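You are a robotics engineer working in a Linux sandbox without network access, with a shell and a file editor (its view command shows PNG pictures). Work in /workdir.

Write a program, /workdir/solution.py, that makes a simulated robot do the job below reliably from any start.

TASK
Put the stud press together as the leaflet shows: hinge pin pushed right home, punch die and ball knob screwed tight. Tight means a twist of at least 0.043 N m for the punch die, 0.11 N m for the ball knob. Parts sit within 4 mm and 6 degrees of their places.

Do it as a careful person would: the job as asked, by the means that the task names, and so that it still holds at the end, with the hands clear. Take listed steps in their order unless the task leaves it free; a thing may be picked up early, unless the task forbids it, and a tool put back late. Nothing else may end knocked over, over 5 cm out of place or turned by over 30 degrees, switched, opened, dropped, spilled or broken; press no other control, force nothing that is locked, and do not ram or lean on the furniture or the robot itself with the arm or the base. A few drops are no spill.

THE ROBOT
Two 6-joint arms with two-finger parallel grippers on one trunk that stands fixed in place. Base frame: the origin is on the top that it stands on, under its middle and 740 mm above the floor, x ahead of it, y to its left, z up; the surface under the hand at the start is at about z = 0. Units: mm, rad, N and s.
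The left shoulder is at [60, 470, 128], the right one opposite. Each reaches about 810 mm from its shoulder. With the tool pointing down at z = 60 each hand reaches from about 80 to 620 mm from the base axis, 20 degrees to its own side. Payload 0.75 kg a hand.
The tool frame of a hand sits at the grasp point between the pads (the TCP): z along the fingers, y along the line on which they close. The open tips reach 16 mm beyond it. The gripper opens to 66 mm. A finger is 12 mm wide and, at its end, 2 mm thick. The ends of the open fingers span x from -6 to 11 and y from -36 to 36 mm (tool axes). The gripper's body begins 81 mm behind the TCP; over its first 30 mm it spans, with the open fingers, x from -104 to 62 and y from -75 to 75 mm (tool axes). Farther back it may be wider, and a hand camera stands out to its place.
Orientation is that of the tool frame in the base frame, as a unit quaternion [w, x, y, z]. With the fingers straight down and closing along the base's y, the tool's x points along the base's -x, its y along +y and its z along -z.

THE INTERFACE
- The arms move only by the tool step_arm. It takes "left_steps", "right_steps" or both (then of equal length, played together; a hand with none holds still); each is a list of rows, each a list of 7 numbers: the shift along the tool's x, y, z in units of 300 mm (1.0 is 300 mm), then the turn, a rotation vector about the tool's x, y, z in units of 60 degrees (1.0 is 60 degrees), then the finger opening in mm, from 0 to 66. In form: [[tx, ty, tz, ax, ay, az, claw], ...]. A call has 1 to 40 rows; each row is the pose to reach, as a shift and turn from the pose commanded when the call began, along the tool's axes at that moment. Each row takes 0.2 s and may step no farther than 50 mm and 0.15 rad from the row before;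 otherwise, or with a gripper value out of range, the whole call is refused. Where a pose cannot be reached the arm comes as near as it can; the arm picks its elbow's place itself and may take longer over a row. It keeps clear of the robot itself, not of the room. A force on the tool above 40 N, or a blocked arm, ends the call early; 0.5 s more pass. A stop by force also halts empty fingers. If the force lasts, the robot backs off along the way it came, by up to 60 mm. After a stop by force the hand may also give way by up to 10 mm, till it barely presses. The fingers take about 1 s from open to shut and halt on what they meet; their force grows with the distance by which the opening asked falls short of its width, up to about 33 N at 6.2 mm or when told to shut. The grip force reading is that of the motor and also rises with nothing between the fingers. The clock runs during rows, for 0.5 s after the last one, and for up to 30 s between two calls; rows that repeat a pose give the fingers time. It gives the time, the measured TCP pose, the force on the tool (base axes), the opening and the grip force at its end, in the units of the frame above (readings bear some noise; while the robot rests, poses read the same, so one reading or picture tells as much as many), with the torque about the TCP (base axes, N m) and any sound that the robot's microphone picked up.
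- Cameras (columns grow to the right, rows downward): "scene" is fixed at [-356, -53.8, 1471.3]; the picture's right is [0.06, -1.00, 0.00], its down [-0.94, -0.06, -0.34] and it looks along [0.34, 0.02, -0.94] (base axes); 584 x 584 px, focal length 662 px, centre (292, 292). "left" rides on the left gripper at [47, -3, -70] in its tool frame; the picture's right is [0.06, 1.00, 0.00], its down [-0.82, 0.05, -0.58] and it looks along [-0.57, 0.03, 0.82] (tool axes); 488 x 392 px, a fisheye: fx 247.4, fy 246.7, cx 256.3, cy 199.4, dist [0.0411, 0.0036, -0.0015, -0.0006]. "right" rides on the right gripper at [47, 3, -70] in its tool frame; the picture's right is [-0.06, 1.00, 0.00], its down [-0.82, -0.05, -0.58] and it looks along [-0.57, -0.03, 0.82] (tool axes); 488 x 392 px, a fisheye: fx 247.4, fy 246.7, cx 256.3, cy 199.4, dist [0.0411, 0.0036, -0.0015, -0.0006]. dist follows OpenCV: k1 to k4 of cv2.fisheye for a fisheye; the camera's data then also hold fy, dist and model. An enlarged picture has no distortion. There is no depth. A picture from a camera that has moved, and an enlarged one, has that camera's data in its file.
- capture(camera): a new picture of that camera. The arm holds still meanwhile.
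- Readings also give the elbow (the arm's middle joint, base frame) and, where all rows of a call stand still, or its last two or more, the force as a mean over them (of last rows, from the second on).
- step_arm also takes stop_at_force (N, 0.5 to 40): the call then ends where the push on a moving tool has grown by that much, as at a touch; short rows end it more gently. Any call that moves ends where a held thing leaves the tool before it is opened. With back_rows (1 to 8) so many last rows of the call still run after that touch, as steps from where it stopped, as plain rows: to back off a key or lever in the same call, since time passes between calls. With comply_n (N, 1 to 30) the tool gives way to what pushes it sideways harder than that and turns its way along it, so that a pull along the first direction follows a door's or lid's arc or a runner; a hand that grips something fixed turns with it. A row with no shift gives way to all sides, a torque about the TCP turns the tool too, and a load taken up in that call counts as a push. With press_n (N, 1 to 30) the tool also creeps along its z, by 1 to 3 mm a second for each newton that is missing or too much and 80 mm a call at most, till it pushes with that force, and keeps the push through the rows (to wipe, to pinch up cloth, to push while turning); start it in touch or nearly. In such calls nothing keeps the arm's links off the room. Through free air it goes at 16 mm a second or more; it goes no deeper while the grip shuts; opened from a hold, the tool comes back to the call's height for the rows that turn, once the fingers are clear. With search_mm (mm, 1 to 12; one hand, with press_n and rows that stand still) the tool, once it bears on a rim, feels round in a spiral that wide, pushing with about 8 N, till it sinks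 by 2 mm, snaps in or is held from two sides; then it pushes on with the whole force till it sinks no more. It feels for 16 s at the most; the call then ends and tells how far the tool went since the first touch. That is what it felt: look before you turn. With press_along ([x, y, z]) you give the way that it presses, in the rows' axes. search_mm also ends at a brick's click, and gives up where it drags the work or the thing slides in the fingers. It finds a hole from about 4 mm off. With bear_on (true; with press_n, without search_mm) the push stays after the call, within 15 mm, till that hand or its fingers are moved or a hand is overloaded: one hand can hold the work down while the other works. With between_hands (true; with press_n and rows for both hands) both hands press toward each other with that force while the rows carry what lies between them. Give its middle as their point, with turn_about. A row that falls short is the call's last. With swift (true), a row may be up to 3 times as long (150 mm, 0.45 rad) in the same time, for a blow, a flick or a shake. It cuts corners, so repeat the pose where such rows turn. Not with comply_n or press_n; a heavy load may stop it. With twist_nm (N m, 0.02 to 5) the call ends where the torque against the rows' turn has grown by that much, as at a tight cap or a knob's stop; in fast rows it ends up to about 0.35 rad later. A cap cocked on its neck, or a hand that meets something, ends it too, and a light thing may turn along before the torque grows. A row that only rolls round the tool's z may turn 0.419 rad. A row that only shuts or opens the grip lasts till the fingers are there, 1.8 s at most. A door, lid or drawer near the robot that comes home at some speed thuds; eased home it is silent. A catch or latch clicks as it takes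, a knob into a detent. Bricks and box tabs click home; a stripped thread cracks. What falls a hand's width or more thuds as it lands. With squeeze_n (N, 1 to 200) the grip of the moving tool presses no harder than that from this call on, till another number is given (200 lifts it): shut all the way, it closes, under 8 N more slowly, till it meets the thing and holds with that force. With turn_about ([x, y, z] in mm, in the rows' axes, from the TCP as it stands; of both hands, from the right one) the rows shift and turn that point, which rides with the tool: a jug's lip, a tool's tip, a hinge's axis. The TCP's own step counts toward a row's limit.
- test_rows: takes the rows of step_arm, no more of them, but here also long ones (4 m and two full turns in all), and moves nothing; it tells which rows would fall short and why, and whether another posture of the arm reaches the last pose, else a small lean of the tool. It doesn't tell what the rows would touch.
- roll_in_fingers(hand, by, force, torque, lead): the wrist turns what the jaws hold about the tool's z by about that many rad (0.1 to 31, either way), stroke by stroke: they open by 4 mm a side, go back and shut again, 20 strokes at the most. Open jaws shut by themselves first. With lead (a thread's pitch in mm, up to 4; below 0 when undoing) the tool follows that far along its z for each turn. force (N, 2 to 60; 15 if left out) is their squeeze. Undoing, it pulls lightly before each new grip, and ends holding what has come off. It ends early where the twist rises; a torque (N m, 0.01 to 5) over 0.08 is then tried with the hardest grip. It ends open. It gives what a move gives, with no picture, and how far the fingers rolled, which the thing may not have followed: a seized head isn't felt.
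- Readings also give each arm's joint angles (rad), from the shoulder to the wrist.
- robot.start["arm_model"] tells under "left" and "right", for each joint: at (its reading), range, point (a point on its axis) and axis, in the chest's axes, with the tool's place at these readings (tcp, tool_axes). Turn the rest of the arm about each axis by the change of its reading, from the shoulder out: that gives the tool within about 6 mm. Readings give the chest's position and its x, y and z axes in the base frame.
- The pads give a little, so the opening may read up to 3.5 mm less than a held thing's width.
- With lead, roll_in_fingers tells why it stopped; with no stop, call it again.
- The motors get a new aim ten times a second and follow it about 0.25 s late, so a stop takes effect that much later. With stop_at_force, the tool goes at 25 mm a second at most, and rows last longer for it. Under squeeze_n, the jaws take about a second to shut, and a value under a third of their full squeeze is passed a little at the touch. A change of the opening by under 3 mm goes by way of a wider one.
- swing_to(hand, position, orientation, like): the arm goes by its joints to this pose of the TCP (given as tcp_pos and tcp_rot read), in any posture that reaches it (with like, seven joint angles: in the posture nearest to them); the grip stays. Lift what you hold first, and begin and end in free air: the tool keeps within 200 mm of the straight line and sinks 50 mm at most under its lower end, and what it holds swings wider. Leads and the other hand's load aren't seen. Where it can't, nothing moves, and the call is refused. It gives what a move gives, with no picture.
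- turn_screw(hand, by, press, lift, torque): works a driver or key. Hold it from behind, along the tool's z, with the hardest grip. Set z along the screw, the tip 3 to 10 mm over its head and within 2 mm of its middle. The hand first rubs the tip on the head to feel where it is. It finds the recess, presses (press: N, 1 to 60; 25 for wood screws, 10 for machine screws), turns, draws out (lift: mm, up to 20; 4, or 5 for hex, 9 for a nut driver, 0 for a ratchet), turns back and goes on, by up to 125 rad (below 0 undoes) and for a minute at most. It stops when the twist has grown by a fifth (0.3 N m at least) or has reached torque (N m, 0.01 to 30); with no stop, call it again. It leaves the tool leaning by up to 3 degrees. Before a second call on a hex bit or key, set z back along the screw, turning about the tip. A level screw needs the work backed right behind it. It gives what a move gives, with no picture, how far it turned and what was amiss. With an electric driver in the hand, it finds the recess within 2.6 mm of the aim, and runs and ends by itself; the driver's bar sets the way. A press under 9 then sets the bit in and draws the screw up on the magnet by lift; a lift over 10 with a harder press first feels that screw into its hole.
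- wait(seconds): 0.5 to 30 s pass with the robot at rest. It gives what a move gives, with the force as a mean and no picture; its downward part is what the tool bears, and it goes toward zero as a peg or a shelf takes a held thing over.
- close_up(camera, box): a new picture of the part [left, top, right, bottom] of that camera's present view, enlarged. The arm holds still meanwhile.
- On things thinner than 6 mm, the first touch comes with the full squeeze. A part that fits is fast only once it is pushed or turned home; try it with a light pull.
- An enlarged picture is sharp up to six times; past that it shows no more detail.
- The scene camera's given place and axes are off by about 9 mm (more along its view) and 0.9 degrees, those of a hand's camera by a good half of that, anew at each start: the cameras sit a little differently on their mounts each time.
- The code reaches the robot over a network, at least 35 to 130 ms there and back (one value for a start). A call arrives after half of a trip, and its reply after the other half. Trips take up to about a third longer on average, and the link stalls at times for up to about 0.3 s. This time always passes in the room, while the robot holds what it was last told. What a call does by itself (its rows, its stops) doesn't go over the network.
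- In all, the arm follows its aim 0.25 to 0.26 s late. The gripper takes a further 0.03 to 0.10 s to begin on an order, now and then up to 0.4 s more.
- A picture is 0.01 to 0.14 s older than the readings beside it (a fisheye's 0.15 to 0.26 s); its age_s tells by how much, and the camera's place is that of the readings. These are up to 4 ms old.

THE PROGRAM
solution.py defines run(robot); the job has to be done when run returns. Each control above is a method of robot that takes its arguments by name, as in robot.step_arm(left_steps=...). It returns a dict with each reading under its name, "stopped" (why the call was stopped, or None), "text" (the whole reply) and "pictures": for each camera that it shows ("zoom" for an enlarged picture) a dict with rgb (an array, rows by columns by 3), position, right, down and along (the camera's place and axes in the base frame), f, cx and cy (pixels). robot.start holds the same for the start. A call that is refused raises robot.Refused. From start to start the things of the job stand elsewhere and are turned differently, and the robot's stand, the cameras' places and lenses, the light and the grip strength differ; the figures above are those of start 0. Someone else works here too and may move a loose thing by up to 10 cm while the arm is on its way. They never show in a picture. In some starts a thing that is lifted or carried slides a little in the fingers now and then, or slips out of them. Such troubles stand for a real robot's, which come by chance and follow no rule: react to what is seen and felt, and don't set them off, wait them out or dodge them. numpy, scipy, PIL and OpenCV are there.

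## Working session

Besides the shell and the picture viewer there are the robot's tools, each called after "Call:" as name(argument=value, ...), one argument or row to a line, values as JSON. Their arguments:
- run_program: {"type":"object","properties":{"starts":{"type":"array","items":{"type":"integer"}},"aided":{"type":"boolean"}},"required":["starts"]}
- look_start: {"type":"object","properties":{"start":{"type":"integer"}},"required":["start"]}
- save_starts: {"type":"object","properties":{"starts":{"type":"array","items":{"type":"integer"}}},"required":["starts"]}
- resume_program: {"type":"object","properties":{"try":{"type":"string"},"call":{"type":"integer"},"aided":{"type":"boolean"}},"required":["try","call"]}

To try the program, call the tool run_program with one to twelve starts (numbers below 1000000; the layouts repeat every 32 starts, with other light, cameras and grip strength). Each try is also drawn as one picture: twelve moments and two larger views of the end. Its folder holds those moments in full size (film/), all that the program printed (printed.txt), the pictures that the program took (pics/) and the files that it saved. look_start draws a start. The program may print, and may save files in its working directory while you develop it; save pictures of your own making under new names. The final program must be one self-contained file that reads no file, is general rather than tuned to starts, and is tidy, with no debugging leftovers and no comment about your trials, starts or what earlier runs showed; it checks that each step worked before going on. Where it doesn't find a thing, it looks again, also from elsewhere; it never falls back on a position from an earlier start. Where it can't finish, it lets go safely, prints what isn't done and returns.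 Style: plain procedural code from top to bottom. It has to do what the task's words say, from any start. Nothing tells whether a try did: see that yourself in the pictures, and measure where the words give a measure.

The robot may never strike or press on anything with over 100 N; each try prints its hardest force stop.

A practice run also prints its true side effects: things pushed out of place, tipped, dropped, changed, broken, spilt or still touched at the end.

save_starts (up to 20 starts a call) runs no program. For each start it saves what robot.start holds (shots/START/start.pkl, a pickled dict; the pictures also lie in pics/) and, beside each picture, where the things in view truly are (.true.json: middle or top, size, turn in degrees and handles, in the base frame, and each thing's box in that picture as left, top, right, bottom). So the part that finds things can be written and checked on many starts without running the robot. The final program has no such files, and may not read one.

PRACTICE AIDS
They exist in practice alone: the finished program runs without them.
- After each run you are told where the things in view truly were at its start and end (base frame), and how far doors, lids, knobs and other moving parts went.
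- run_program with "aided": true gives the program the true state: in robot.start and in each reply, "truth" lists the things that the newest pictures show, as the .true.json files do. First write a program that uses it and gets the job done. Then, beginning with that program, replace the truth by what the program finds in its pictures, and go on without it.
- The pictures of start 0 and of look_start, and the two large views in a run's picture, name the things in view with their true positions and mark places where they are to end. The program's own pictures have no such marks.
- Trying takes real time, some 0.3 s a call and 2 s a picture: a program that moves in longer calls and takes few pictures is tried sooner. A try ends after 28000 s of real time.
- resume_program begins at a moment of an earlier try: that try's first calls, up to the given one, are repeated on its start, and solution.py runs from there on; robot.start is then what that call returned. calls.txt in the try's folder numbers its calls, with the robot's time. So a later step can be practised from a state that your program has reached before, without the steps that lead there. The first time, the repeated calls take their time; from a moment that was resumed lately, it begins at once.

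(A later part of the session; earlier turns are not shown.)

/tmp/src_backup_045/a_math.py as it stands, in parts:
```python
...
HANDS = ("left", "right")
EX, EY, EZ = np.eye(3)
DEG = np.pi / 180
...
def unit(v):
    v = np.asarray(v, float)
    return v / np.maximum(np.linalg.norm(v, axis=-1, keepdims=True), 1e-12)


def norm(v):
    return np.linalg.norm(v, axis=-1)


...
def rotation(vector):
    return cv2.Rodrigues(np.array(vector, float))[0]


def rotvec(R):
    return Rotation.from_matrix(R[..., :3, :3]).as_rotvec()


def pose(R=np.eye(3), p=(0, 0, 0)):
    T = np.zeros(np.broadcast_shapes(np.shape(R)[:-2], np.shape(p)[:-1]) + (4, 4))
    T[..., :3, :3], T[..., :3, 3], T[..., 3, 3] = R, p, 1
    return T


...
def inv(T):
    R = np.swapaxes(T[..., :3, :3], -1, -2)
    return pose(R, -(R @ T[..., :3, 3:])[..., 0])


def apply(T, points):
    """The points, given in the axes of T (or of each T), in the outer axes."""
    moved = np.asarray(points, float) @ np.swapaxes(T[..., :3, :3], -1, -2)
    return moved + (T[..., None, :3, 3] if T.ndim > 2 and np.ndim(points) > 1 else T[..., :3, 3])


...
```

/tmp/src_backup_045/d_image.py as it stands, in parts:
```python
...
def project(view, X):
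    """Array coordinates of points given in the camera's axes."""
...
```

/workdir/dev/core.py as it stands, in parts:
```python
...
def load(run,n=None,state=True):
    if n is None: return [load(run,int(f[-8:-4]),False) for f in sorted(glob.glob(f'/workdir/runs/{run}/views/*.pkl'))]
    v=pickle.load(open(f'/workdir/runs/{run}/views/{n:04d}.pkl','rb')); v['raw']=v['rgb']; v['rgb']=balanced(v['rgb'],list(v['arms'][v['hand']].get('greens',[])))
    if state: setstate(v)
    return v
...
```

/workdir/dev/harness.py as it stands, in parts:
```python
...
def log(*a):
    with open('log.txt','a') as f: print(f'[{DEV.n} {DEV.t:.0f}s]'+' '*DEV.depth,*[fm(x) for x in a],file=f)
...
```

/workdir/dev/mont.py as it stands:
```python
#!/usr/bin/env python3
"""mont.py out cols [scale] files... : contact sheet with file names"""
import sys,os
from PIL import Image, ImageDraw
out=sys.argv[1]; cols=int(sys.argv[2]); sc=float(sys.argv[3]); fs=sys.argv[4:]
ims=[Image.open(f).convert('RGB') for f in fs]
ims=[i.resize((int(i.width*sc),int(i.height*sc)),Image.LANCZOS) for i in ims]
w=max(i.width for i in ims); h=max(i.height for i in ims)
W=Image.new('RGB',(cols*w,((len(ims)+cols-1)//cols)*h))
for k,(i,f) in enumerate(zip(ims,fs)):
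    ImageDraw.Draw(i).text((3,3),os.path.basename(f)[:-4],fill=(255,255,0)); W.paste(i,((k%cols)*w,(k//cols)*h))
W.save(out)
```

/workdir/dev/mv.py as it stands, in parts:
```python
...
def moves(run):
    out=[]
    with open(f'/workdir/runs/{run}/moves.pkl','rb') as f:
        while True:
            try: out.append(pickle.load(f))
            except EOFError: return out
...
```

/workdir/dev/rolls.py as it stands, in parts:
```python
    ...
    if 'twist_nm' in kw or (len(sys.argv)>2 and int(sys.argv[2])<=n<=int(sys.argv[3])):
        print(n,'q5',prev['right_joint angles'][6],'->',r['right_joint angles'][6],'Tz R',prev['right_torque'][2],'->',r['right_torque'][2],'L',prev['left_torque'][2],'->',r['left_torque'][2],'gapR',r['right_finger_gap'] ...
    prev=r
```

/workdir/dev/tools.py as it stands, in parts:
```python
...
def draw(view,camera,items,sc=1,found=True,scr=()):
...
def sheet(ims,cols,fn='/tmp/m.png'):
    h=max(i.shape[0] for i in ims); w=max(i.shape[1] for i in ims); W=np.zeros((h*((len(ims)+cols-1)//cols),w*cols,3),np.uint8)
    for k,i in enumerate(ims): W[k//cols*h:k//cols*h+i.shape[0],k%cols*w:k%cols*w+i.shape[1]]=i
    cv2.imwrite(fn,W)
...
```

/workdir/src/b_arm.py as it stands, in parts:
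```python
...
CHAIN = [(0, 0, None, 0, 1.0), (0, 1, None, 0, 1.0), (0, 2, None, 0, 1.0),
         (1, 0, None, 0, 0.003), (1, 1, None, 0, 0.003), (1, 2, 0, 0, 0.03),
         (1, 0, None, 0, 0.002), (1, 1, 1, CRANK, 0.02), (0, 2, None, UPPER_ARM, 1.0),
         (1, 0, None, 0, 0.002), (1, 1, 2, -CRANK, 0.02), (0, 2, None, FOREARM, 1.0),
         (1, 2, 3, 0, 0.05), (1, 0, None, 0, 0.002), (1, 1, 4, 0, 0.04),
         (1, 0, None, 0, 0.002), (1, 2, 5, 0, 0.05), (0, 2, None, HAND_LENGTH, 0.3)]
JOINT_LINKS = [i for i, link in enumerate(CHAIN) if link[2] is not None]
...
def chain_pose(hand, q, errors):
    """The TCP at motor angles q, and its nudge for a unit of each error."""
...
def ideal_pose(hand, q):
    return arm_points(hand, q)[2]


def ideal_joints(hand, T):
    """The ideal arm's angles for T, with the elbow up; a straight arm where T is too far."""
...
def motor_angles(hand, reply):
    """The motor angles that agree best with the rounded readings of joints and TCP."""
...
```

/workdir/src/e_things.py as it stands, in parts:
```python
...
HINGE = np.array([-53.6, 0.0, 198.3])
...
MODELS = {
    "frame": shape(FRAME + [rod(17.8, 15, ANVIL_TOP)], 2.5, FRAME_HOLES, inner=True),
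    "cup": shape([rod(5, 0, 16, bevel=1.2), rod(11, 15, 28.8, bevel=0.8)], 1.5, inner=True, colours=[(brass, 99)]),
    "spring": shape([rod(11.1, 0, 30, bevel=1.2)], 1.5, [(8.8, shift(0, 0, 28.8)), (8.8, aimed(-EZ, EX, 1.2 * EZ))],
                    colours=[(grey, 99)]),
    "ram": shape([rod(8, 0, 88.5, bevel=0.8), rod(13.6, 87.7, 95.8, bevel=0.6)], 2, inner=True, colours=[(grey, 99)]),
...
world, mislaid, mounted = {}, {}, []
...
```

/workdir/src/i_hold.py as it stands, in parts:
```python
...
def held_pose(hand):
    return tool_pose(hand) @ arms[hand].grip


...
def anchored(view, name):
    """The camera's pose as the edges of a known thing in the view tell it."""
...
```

View /tmp/m.png

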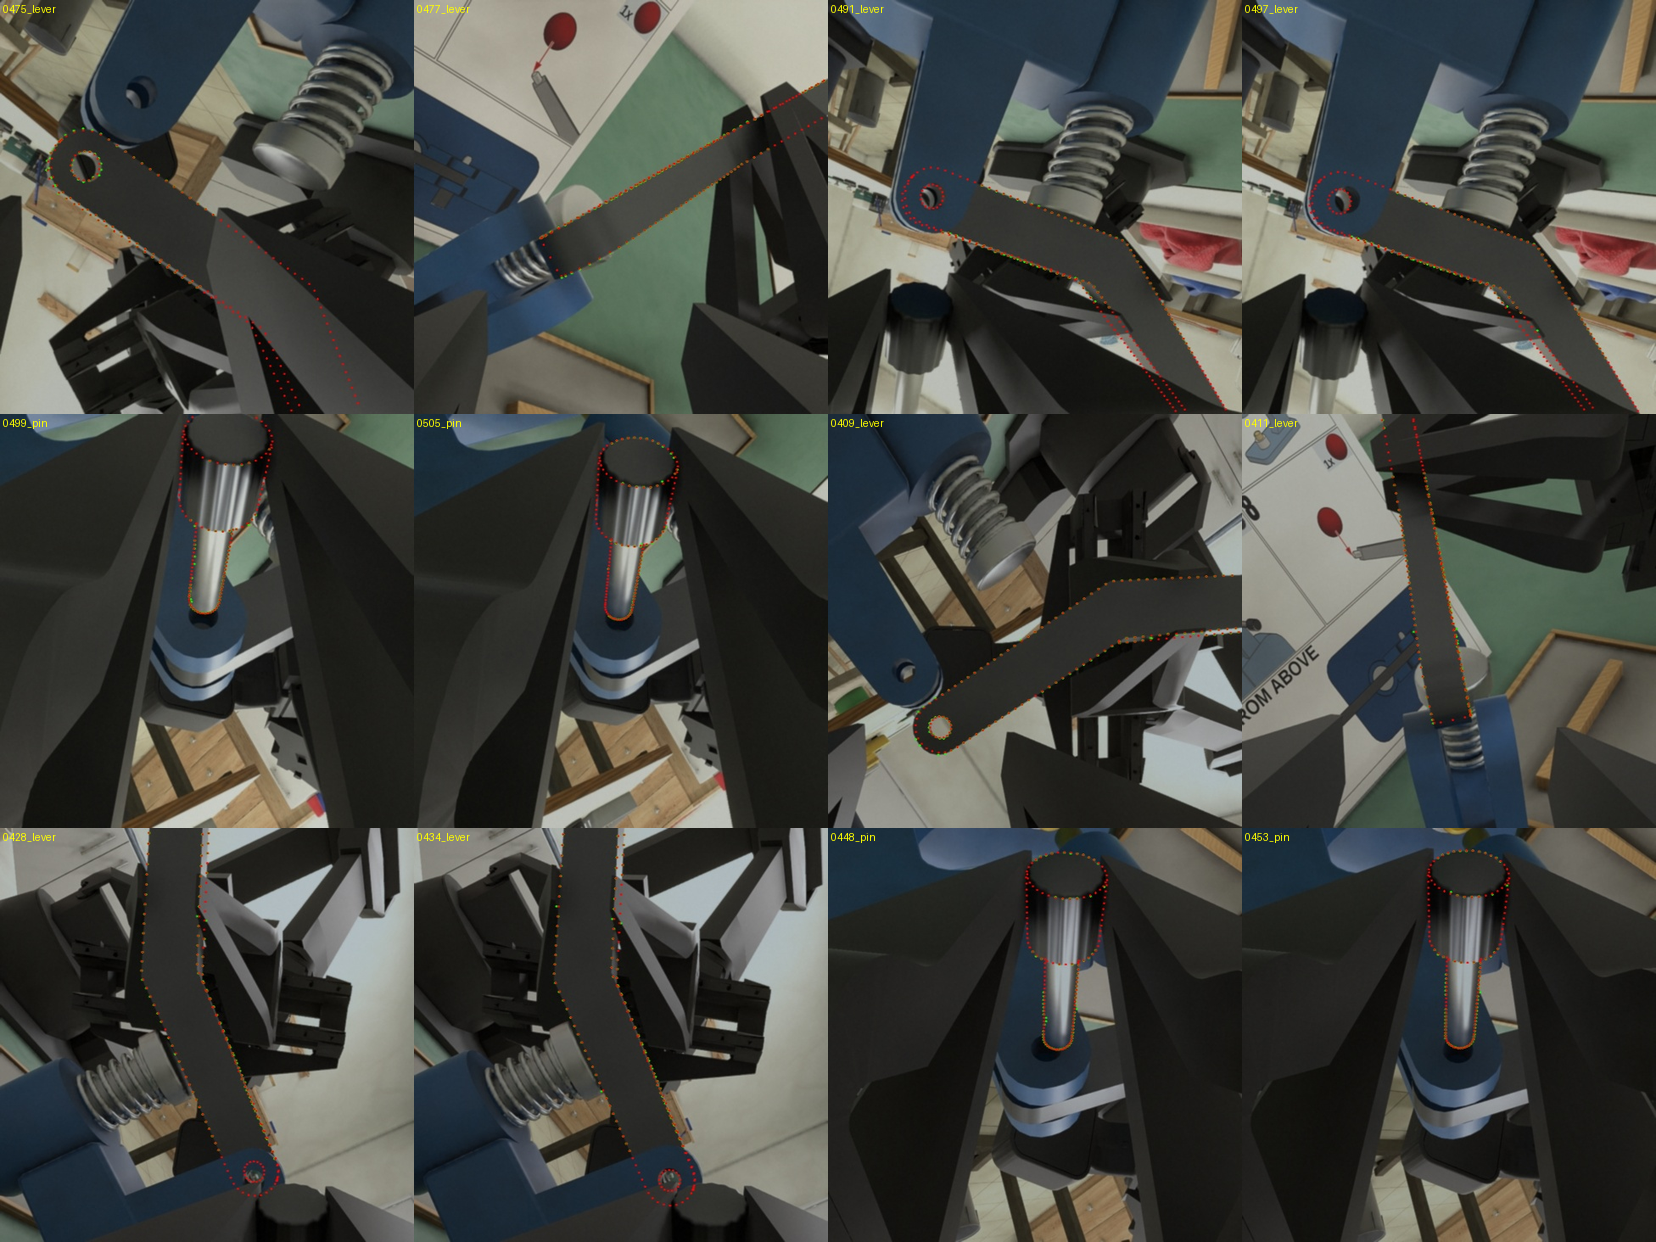

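```bash
cd /workdir; cat > /tmp/t.py <<'EOF'
exec(open('/workdir/dev/core.py').read())
ims=[]
for run,ns in (('046_start0',(491,497)),('046_start3',(428,434))):
  for n in ns:
    v=load(run,n); mounted[:]=['cup','spring','ram','punch']
    cam=anchored(v,'frame'); F=world['frame']
    print(n,'eye dir in frame',unit(apply(inv(F),cam[:3,3])-HINGE), v['truth']['lever']['centre'],v['truth']['lever']['tilt'])
    T=held_pose('right'); print(apply(inv(F),T[:3,3]))
    uv=project(v,apply(inv(cam)@F,HINGE+10*EY)).astype(int)*4
    a=draw(v,cam,[],4); b=draw(v,cam,[(MODELS['frame'],F),(MODELS['lever'],T)],4,False)
    for im in (a,b):
        im=cv2.copyMakeBorder(im,200,200,200,200,0); ims.append(np.clip(im[uv[1]:uv[1]+400,uv[0]:uv[0]+400].astype(float)*1.6,0,255).astype(np.uint8))
sheet(ims,4)
EOF
python3 /tmp/t.py
```

```text
491 eye dir in frame [-0.14  0.98  0.12] [243.0, -26.0, 231.0] 59
[-52.05  -0.15 198.32]
497 eye dir in frame [-0.14  0.98  0.12] [243.0, -24.0, 232.0] 59
[-54.01  -0.17 198.09]
428 eye dir in frame [0.02 1.   0.09] [234.0, -51.0, 233.0] 59
[-50.68   0.57 199.81]
434 eye dir in frame [0.02 1.   0.08] [231.0, -50.0, 231.0] 59
[-53.98  -0.27 197.67]
```

View /tmp/m.png

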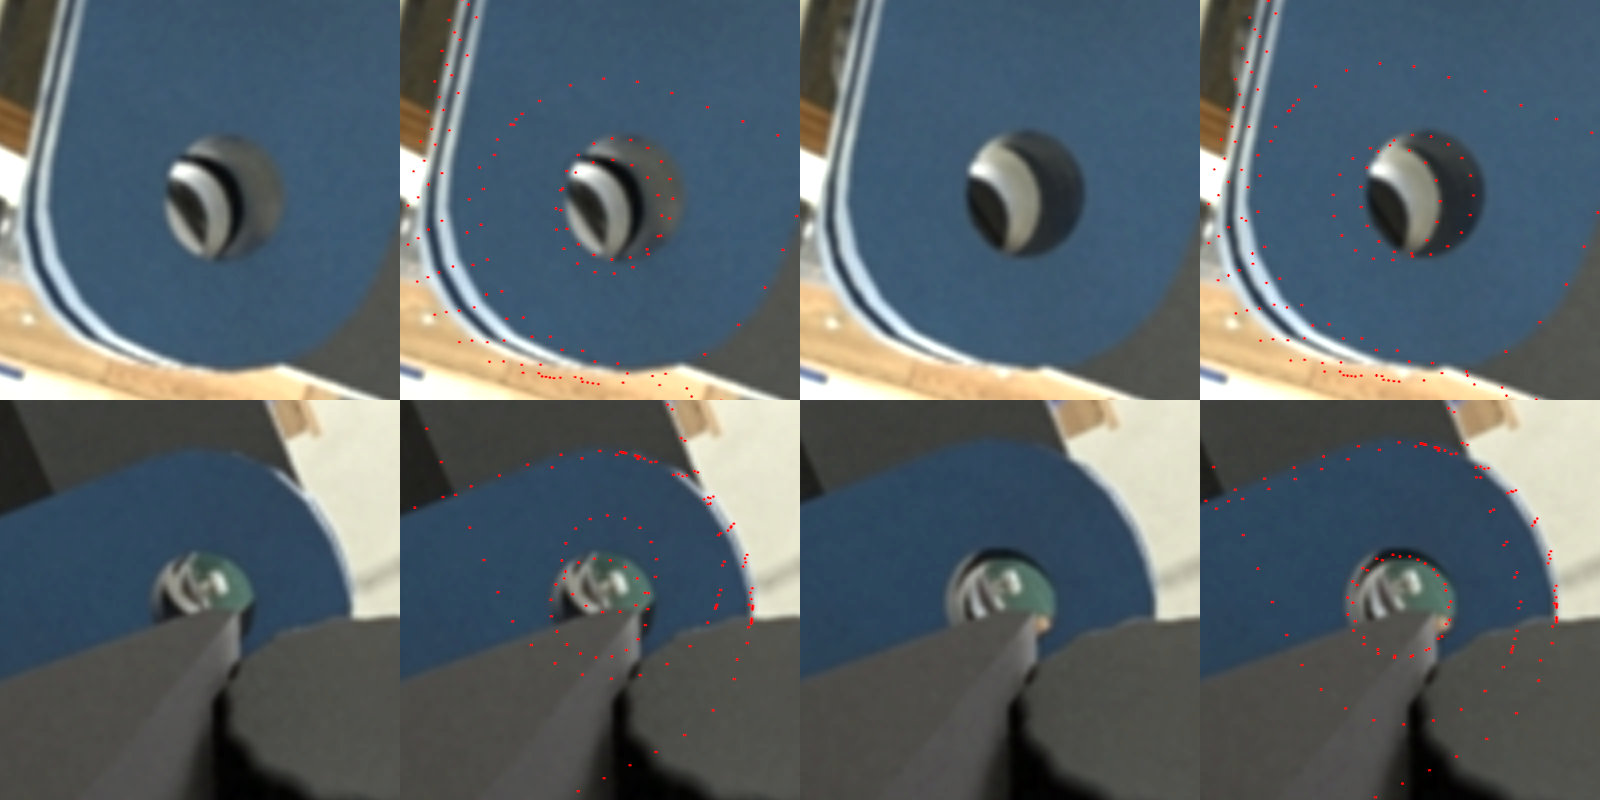

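```bash
cd /workdir; cat > dev/sh.sh <<'EOF'
#!/bin/bash
# sh.sh run from to [grep -v pattern]
grep -v "${4:-  fit \|spot\|hover\|stops so far: .'\]$}" /workdir/runs/$1/log.txt | cut -c1-${W:-210} | awk -v a=$2 -v b=$3 '{n=substr($1,2)+0; if(n>=a&&n<=b)print}'
EOF
chmod +x dev/sh.sh; grep -n "stopped in" runs/046_start5/log.txt | cut -c1-250; grep SETB runs/046_start5/log.txt | head -4|cut -c1-200;  dev/sh.sh 046_start5 250 345 "hover\|stops so far: .'\]$\|fit frame"; echo; grep SETB runs/046_start14/log.txt | head -2|cut -c1-200
```

```text
152:[203 552s]      > step_arm {} stopped in row 3 (left hand): the force on the tool passed its limit at 40 N (the readings are from after the stop); the commanded pose is now the measured one ['stops so far: 1, the hardest at 40 N']
[70 226s]  !!! SETBACK the right arm has no free way whole>look_round>look_round>seek>look_closely>two_views>go_and_see>go_to_best>_sb
[100 310s]  !!! SETBACK the right arm has no free way whole>look_round>look_round>seek>look_closely>two_views>go_and_see>go_to_best>_sb
[132 409s]  !!! SETBACK the right arm has no free way whole>look_round>look_round>seek>look_closely>two_views>go_and_see>go_to_best>_sb
[504 1308s]     !!! SETBACK not found: punch whole>fit_punch>fetch>stage>restage>locate>seek>_sb

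[211 407s]  !!! SETBACK the spring sticks whole>fit_spring>feed>_sb
[392 837s]     !!! SETBACK not found: punch whole>fit_punch>fetch>stage>restage>locate>seek>_sbdev/sh.sh: line 3: unexpected EOF while looking for matching `"'
```

View /workdir/runs/046_start8/film.png

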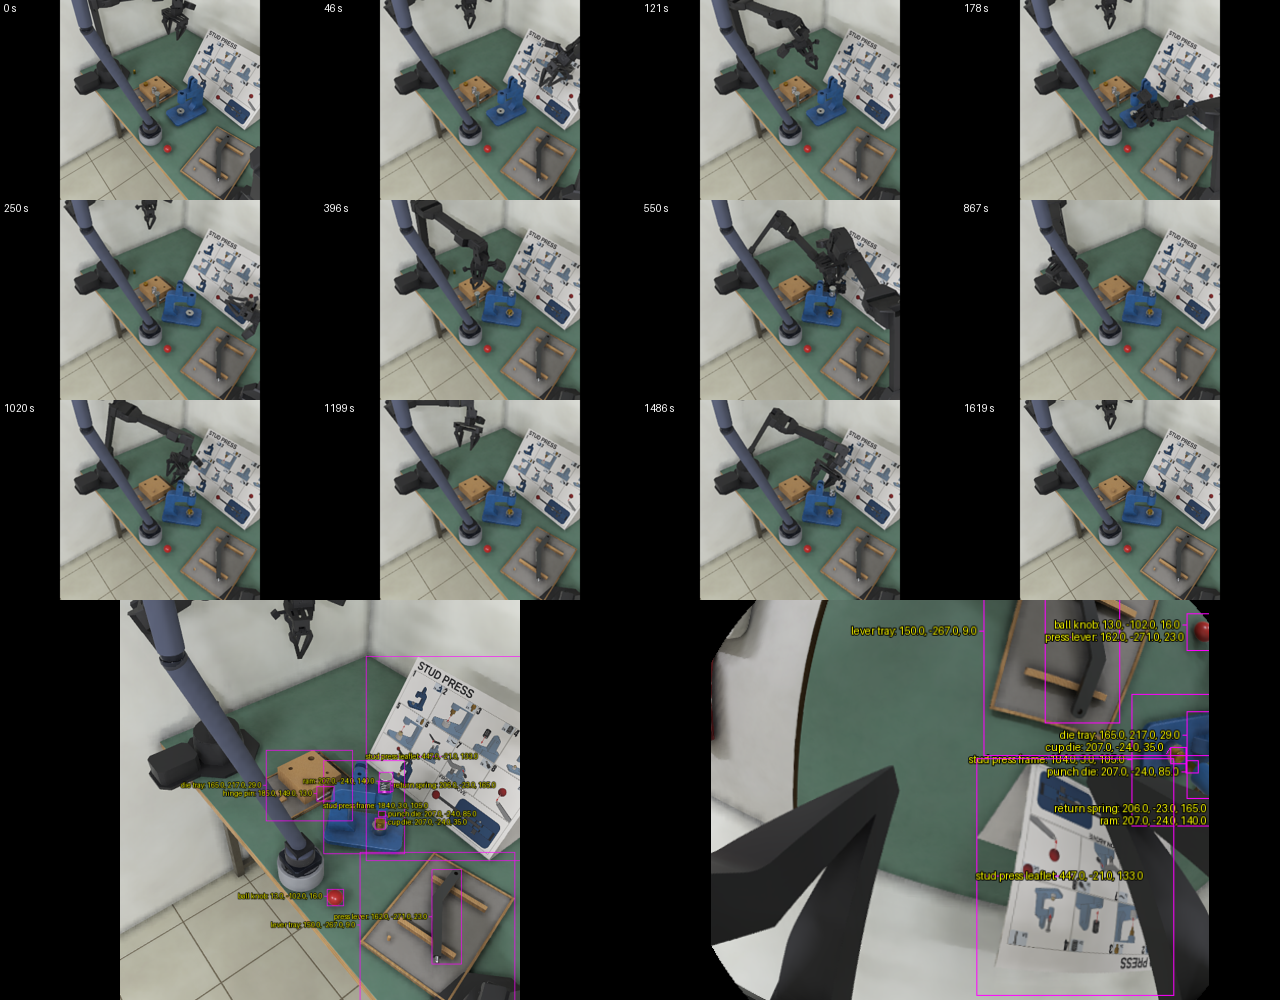

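```bash
cd /workdir; cat > dev/sh.sh <<'EOF'
#!/bin/bash
# sh.sh run from to [grep -v pattern]
P="${4:-  fit \|spot\|hover}"
grep -v "$P" /workdir/runs/$1/log.txt | grep -v 'None ..stops so far' | cut -c1-${W:-210} | awk -v a=$2 -v b=$3 '{n=substr($1,2)+0; if(n>=a&&n<=b)print}'
EOF
dev/sh.sh 046_start5 50 75 "xx"; dev/sh.sh 046_start5 170 215;  dev/sh.sh 046_start5 395 470 "hover\|fit frame" | head -50
```

```text
[52 156s]       fit pin [50, 52] 0.55 moved [-1.3, 0.5, 2.1, -3.4, -0.7, -2.3]
[52 156s]  look_closely ['pin', False, None]
[56 164s]       fit pin [54, 56] 0.26 moved [-6.5, 5.3, -9.5, 9.6, -1.9, 1.9]
[56 164s]  look_closely ['pin', False, None]
[58 168s]       fit pin [48] 0.46 moved [0.9, -6.0, 7.0, 18.8, -2.4, 2.2]
[58 168s]  spot ('pin', [(0.22, 0.52, [244.0, 209.0, 9.0]), (0.11, 0.46, [-54.0, 387.0, 29.0])])
[60 177s]       fit pin [48] 0.46 moved [0.9, -6.0, 7.0, 18.8, -2.4, 2.2]
[60 177s]  spot ('pin', [(0.22, 0.52, [244.0, 209.0, 9.0]), (0.11, 0.46, [-54.0, 387.0, 29.0])])
[62 184s]       fit pin [48] 0.46 moved [0.9, -6.0, 7.0, 18.8, -2.4, 2.2]
[62 184s]  spot ('pin', [(0.22, 0.52, [244.0, 209.0, 9.0]), (0.11, 0.46, [-54.0, 387.0, 29.0])])
[64 194s]       fit pin [48] 0.46 moved [0.9, -6.0, 7.0, 18.8, -2.4, 2.2]
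[64 194s]  spot ('pin', [(0.22, 0.52, [244.0, 209.0, 9.0]), (0.11, 0.46, [-54.0, 387.0, 29.0])])
[67 210s]       fit pin [67] 0.22 moved [1.3, 0.7, -0.7, -2.9, -0.2, 1.1]
[67 210s]       fit pin [48] 0.46 moved [0.9, -6.0, 7.0, 18.8, -2.4, 2.2]
[67 210s]  spot ('pin', [(0.22, 0.52, [244.0, 209.0, 9.0]), (0.11, 0.46, [-54.0, 387.0, 29.0])])
[70 226s]  !!! SETBACK the right arm has no free way whole>look_round>look_round>seek>look_closely>two_views>go_and_see>go_to_best>_sb
[70 226s] >> clear_hands
[75 237s] search_frame [True, 0.78, [219.1, 33.9], 166.75]
[75 237s] >> seek left ['pin'] [150, 230, 0]
[171 482s]   search_frame [True, 0.75, [204.9, 54.5], 160.4]
[172 485s]  plan_frame [[204.9, 54.5, 0.0], 149.6, []]
[172 485s]  >> turn_frame 1.8
[183 511s]   search_frame [True, 0.88, [197.9, 59.4], -100.13]
[184 514s]  plan_frame [[197.9, 59.4, 0.0], 50.13, []]
[184 514s]  >> turn_frame 0.87
[192 534s]   search_frame [True, 0.83, [191.1, 59.5], -50.62]
[193 537s]  plan_frame [[180.0, 45.0, 0.0], 0.62, []]
[193 537s]  >> drag_frame [-11.1, -14.5, 0.0]
[203 552s]      > step_arm {} stopped in row 3 (left hand): the force on the tool passed its limit at 40 N (the readings are from after the stop); the commanded pose is now the measured one ['stops so far: 1, t
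[203 552s]   >> let_go left
[208 559s]   search_frame [True, 0.8, [191.4, 57.0], -50.88]
[209 564s]  plan_frame [[180.0, 45.0, 0.0], 0.88, []]
[209 564s]  >> drag_frame [-11.4, -12.0, 0.0]
[395 1008s]       fit ram [393, 395] 0.91 moved [-4.5, 1.2, -0.2, 0.0, 0.1, -0.2]
[395 1008s]  look_closely ['ram', True, [[243.0, 335.2, 54.8], 'z', [0.0, -0.0, 1.0], '', 'TRUE [243.0, 334.0, 54.0] in frame [-219.3, 240.8, 54.0] yaw 147.0 tilt 0']]
[395 1008s] >> fit_ram
[395 1008s]  choose_grasp ['ram', 0.63, [0.0, 44, 'tool z', [-0.4, 0.3, -0.9]]]
[395 1008s]  >> take left ram
[397 1010s]        fit ram [397] 0.94 moved [0.0, 0.6, -1.1, 0.0, 0.1, -0.1]
[400 1014s]  take [25.8, 32.3]
[401 1016s]  >> bring left 108
[403 1028s]  >> thread_in left 87.7 4.5 [[202.3, 12.8, 193.7], 50]
[405 1028s]        fit ram [404, 405] 0.74 moved [-0.4, -1.4, -2.6, -1.0, -0.9, -0.0]
[405 1028s]        fit ram [404, 405] 0.7 moved [0.7, 0.0, -3.4, 0.1, -1.4, -0.8]
[405 1028s]   gauge ram aside 2.4 gap 103.7 tilt 1.1 lag [-1.   0.9  1.8] fingers 25.5
[405 1028s]        fit spring [404, 405] 0.49 moved [-3.1, -1.5, 0.1, -0.0, 0.0, 0.0]
[408 1030s]        fit ram [407, 408] 0.77 moved [0.3, -0.0, -1.3, -0.0, -0.0, -0.0]
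[408 1030s]   gauge ram aside 3.4 gap 90.1 tilt 0.2 lag [0.3 0.2 0.3] fingers 25.5
[408 1030s]        fit spring [407, 408] 0.45 moved [1.2, 0.7, 0.1, -0.0, 0.0, 0.0]
[414 1037s]  thread_in ram aside 1.4 gap 83.2 tilt 0.2 lag [-0.4 -0.1  0. ] fingers 25.5
[416 1041s]  >> thread_in left 57.7 4.5 [[202.3, 12.8, 169.7], 50]
[418 1041s]        fit ram [417, 418] 0.95 moved [-0.1, 0.1, -0.5, 0.1, 0.1, -0.0]
[418 1041s]   gauge ram aside 1.7 gap 62.2 tilt 0.3 lag [-0.6  1.1  1.3] fingers 25.5
[424 1048s]  thread_in ram aside 1.3 gap 54.5 tilt 0.2 lag [ 0.4  1.2 -1.3] fingers 25.5
[428 1055s]  feed ram aside 0.6 gap 0.3 tilt 0.3 lag [ 0.2  0.1 -0.3] fingers 25.8
[428 1055s]  >> let_go left
[431 1060s]  >> locate ram
[436 1070s]        fit ram [434, 436] 0.72 moved [-1.0, 0.3, -0.1, 0.0, 0.4, -0.1]
[436 1070s]   inspect ['ram', True, [[201.7, 13.1, 139.9], 'z', [0.01, -0.0, 1.0], 'aside 1.0 gap -0.1 tilt 0.4', 'TRUE [199.0, 11.0, 140.0] in frame [-0.2, -0.5, 140.0] yaw -42.0 tilt 0']]
[436 1070s] CHECKPOINT ram call 436 real 1289 cpu 249
[436 1070s] >> locate punch
[440 1077s]       fit punch [438, 440] 0.71 moved [-3.0, 0.6, 1.3, -0.0, 0.0, -2.1]
[440 1077s]  look_closely ['punch', True, [[96.0, 308.4, 22.7], 'z', [-0.0, -0.0, -1.0], '', 'TRUE [96.0, 308.0, 21.0] in frame [-293.9, 111.5, 21.0] yaw -19.0 tilt 0']]
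[440 1077s] >> fit_punch
[440 1077s]  choose_grasp ['punch', inf, '']
[440 1077s]  >> restage punch
[440 1077s]   >> take left punch
[442 1085s]         fit punch [442] 0.68 moved [-2.3, -1.6, 0.2, 0.1, 0.2, 0.4]
[449 1093s]   take [13.7, 19.2]
[450 1095s]   >> put_down left
[455 1104s]         fit punch [455] 0.61 moved [0.7, -5.0, -2.8, 4.3, 1.6, 0.0]
[455 1104s]         fit punch [455] 0.5 moved [-0.9, -0.7, -0.3, 0.3, 0.3, 0.2]
[455 1104s]    gauge punch aside 5.5 gap -123.8 tilt 5.0 lag [-0.9 -0.6 -0.4] fingers 13.7
[458 1108s]    >> let_go left
[461 1112s]   >> locate punch
[465 1121s]         fit punch [463, 465] 0.49 moved [-0.2, 2.1, -1.1, -0.1, -0.0, 1.3]
[465 1121s]    look_closely ['punch', False, [[201.6, 14.5, 202.9], 'z', [-0.03, 0.09, -1.0], 'aside 0.4 gap -117.7 tilt 5.6', 'TRUE [198.0, 15.0, 203.0] in frame [-3.9, 1.3, 203.0] yaw -117.0 tilt 0']]
[465 1121s]    >> seek left ['punch'] [202.0, 13.1, 0.0]
```

```bash
cd /workdir; dev/sh.sh 046_start14 185 240 "fit frame"; dev/sh.sh 046_start14 295 335 "hover\|fit frame" | head -30
```

```text
[185 376s]        fit spring [185] 0.66 moved [0.5, -1.3, -0.4, 0.1, -0.0, 0.0]
[189 380s]  take [21.3, 32.9]
[190 382s]  >> bring left 18
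[194 392s]       fit spring [193, 194] 0.62 moved [-0.3, 0.6, 0.3, 0.1, -0.1, 0.0]
[194 392s]       fit spring [193, 194] 0.76 moved [-3.5, -2.2, 1.5, -5.5, 8.9, 0.3]
[194 392s]  gauge spring aside 4.8 gap 20.8 tilt 10.7 lag [-2.   0.2 -1.3] fingers 21.3
[199 398s]  hover spring aside 0.9 gap 5.0 tilt 0.2 lag [ 0.8 -0.1  0.2] fingers 21.3
[201 398s]       fit spring [200, 201] 0.56 moved [-1.2, -1.5, 2.8, -2.3, 3.2, -0.0]
[201 398s]       fit spring [200, 201] 0.57 moved [-0.7, -0.9, 2.3, -2.2, 3.1, -0.0]
[201 398s]  gauge spring aside 1.7 gap 7.8 tilt 4.0 lag [ 0.8 -0.1  0.2] fingers 21.3
[206 403s]  hover spring aside 0.7 gap 7.8 tilt 0.1 lag [ 0.6  0.2 -0.2] fingers 21.3
[208 403s]       fit spring [207, 208] 0.66 moved [1.8, 1.9, -0.5, 2.4, -3.4, 0.0]
[208 403s]       fit spring [207, 208] 0.63 moved [2.0, 1.8, -0.5, 2.1, -3.7, -0.3]
[208 403s]  gauge spring aside 2.8 gap 7.3 tilt 4.1 lag [ 0.6  0.2 -0.2] fingers 21.3
[210 406s]  hover spring aside 0.4 gap 6.2 tilt 0.1 lag [ 0.1 -0.3 -0.2] fingers 21.3
[211 407s]  !!! SETBACK the spring sticks whole>fit_spring>feed>_sb
[211 407s] >> clear_hands
[214 413s]  >> put_down left
[220 426s]   >> let_go left
[226 435s] search_frame [True, 0.84, [188.7, 11.0], -55.23]
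[226 435s] >> locate spring
[230 443s]       fit spring [228, 230] 0.78 moved [4.4, -0.7, -1.5, 0.1, -0.0, -0.6]
[230 443s]  look_closely ['spring', True, [[394.6, 394.0, 17.5], 'z', [-0.0, -0.0, 1.0], '', 'TRUE [397.0, 395.0, 15.0] in frame [-237.6, 393.2, 15.0] yaw -82.0 tilt 0']]
[230 443s] >> fit_spring
[230 443s]  choose_grasp ['spring', 1.23, [0.0, 36, 'tool z', [-0.5, -0.4, -0.7]]]
[230 443s]  >> take left spring
[232 447s]        fit spring [232] 0.64 moved [2.9, 0.5, -1.5, -0.0, 0.0, -0.0]
[236 452s]  take [22.2, 33.0]
[237 454s]  >> bring left 18
[295 532s]        fit ram [294, 295] 0.79 moved [0.5, -0.9, 0.1, -0.5, -0.3, 0.1]
[295 532s]   gauge ram aside 1.9 gap 60.8 tilt 0.7 lag [ 0.  -1.2  2. ] fingers 25.8
[301 539s]  thread_in ram aside 0.9 gap 50.9 tilt 0.2 lag [0.3 0.4 2.3] fingers 25.8
[305 546s]  feed ram aside 0.2 gap 0.5 tilt 0.2 lag [ 0.3 -0.  -0.5] fingers 25.8
[305 546s]  >> let_go left
[308 550s]  >> locate ram
[313 560s]        fit ram [311, 313] 0.83 moved [0.3, -0.7, -0.2, -0.4, -0.0, -0.2]
[313 560s]   inspect ['ram', True, [[216.3, -28.8, 139.8], 'z', [-0.0, 0.01, 1.0], 'aside 0.7 gap -0.2 tilt 0.4', 'TRUE [218.0, -29.0, 140.0] in frame [0.2, -0.9, 140.0] yaw -41.0 tilt 0']]
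[313 560s] CHECKPOINT ram call 313 real 668 cpu 47
[313 560s] >> locate punch
[318 574s]       fit punch [316, 318] 0.64 moved [1.4, -0.5, 0.8, 0.1, 0.0, -1.9]
[318 574s]  look_closely ['punch', True, [[12.0, 180.1, 15.9], 'z', [-0.0, 0.0, -1.0], '', 'TRUE [13.0, 180.0, 15.0] in frame [-289.4, -43.9, 15.0] yaw -64.0 tilt 0']]
[318 574s] >> fit_punch
[318 574s]  choose_grasp ['punch', inf, '']
[318 574s]  >> restage punch
[318 574s]   >> take left punch
[321 589s]         fit punch [321] 0.62 moved [-1.3, -0.6, -1.6, 0.0, 0.1, 0.1]
[324 593s]   take [13.7, 18.3]
[325 595s]   >> put_down left
[329 604s]         fit punch [329] 0.62 moved [-0.9, -0.3, 2.9, 0.2, 0.1, 0.0]
[329 604s]         fit punch [329] 0.62 moved [-0.9, -0.2, 3.0, 0.2, 0.5, 0.3]
[329 604s]    gauge punch aside 1.2 gap -130.1 tilt 0.2 lag [ 0.4 -0.  -1. ] fingers 13.7
[331 607s]    >> let_go left
[334 610s]   >> locate punch
```

```bash
cd /workdir; dev/sh.sh 046_start14 335 340 "xx"|head -4; f(){ ls runs/046_start$1/fits/$2; }; python3 dev/mont.py /tmp/m.png 5 0.75 $(f 5 '005[02]_pin.jpg') $(f 5 '04[3-6]*_punch.jpg') $(f 14 '03[2-3]*_punch.jpg') $(f 14 '019*_spring.jpg') $(f 14 '020*_spring.jpg')
```

```text
[338 616s]         fit punch [336, 338] 0.58 moved [0.8, -0.5, -1.5, 0.2, 0.2, -1.8]
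[338 616s]    look_closely ['punch', False, [[215.3, -28.9, 203.1], 'z', [0.01, -0.01, -1.0], 'aside 1.0 gap -118.0 tilt 0.8', 'TRUE [218.0, -29.0, 203.0] in frame [0.2, -0.9, 203.0] yaw -167.0 tilt 0']]
[338 616s]    >> seek left ['punch'] [215.1, -28.8, 0.0]
```

View /tmp/m.png

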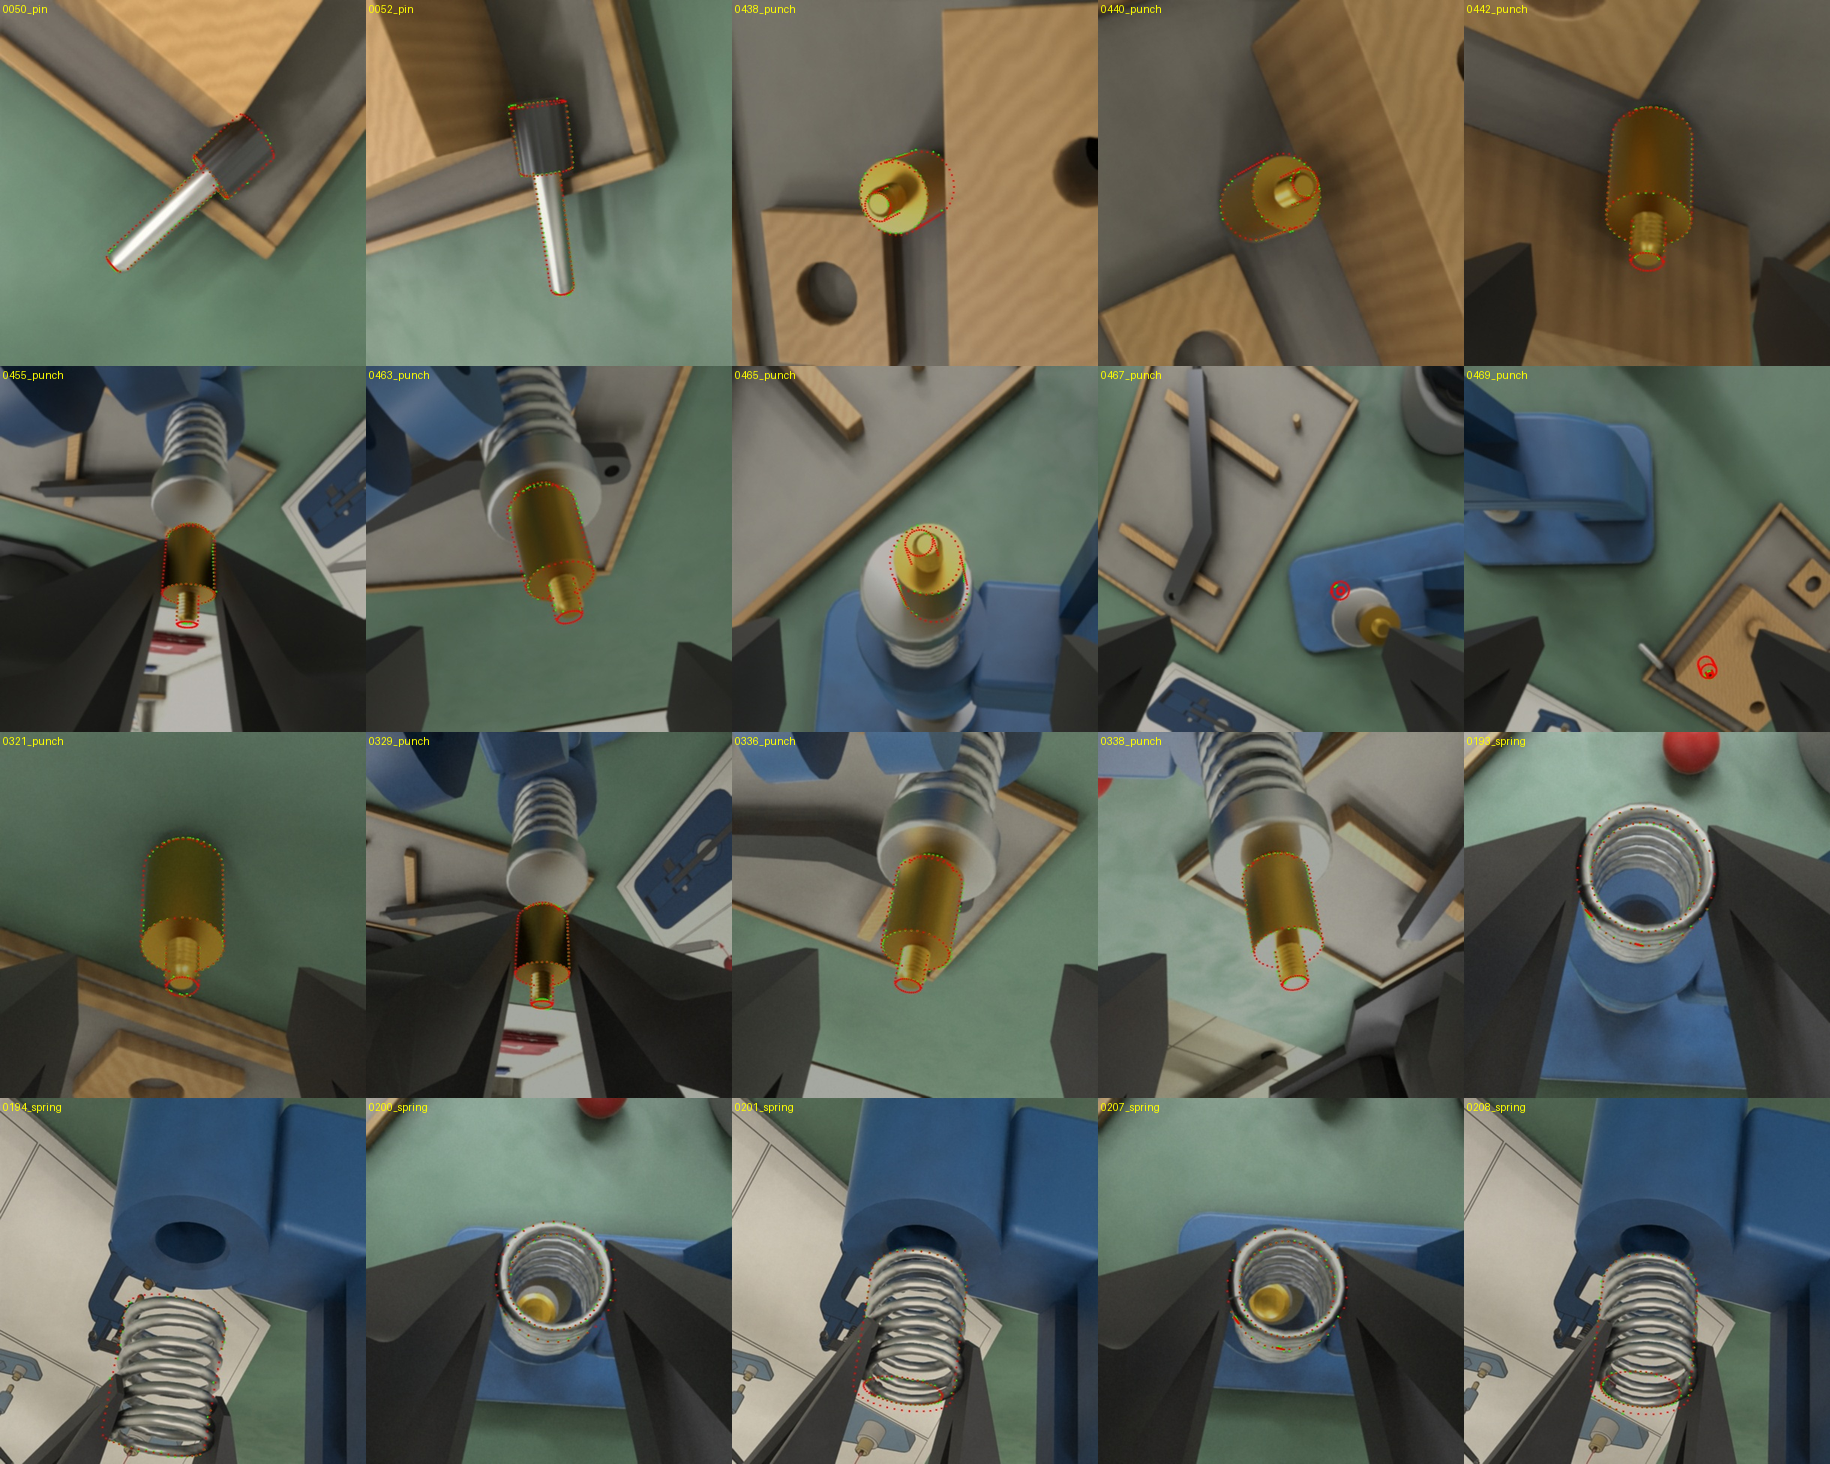

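```bash
cd /workdir; cat > dev/stiff.py <<'EOF'
exec(open('/workdir/dev/core.py').read())
def moves(run):
    f=open(f'/workdir/runs/{run}/moves.pkl','rb'); M=[]
    while True:
        try: M.append(pickle.load(f))
        except EOFError: return M
D=[]
for run in sys.argv[1:]:
    M=moves(run)
    for h in HANDS:
        prev=None; cmd=None
        for n,k,kw,r in M:
            q=motor_angles(h,r); T,rates=chain_pose(h,q,np.zeros(len(CHAIN))); J=rates[:,JOINT_LINKS]
            tau=J.T@np.r_[np.array(r[h+'_contact_force'])/1000,r[h+'_torque']]
            if h+'_steps' in kw:
                row=kw[h+'_steps'][-1]; S=pose(rotation(np.array(row[3:6])*60*DEG),np.array(row[:3])*300)
                if prev is not None and not r['stopped'] and norm(S[:3,3])<25 and norm(rotvec(S))<0.1:
                    dc=ideal_joints(h,ideal_pose(h,prev[0])@S)-prev[0]
                    D.append((HANDS.index(h),*(dc-(q-prev[0])),*(tau-prev[1])))
            prev=(q,tau)
D=np.array(D)
for h in (0,1):
  d=D[D[:,0]==h]
  for j in range(6):
    x,y=d[:,1+j],d[:,7+j]; k=np.abs(x)<0.2
    for _ in range(3): a=x[k]@y[k]/(x[k]@x[k]); res=y-a*x; k=np.abs(res)<3*res[k].std()
    print(h,j,round(a,1),'corr',np.corrcoef(x[k],y[k])[0,1].round(3),k.sum(),x[k].std().round(4))
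EOF
for s in 0 12 5; do python3 dev/stiff.py 046_start$s | tr '\n' ';' | sed 's/corr//g'; echo; done
```

```text
0 0 -35.5  -0.366 140 0.0054;0 1 -88.4  -0.61 141 0.0089;0 2 -216.5  -0.886 142 0.0079;0 3 -17.4  -0.34 138 0.0058;0 4 -19.5  -0.082 139 0.0043;0 5 -10.0  -0.65 142 0.0067;1 0 -27.6  -0.268 98 0.0035;1 1 -86.1  -0.483 96 0.0075;1 2 -228.3  -0.573 97 0.0048;1 3 -12.5  -0.344 95 0.004;1 4 -74.1  -0.293 98 0.0049;1 5 -11.2  -0.812 99 0.0093;
0 0 -64.7  -0.611 123 0.006;0 1 -58.7  -0.523 121 0.0062;0 2 -217.0  -0.829 124 0.0055;0 3 -33.8  -0.518 126 0.005;0 4 -50.3  -0.255 124 0.0046;0 5 -10.4  -0.62 125 0.0049;1 0 -46.2  -0.411 39 0.0029;1 1 -44.0  -0.325 38 0.0082;1 2 -261.1  -0.796 38 0.0052;1 3 -18.5  -0.542 38 0.005;1 4 42.1  0.143 39 0.0041;1 5 -5.9  -0.451 39 0.007;
0 0 -78.5  -0.859 118 0.0118;0 1 -56.0  -0.476 124 0.0093;0 2 -191.7  -0.821 123 0.0089;0 3 -14.7  -0.301 122 0.0084;0 4 -76.4  -0.429 122 0.0066;0 5 -7.7  -0.624 123 0.0074;1 0 46.6  0.273 17 0.0008;1 1 194.5  0.214 17 0.0004;1 2 -334.0  -0.592 17 0.0004;1 3 45.2  0.219 17 0.0005;1 4 75.2  0.325 17 0.0007;1 5 3.5  0.218 17 0.0017;
```

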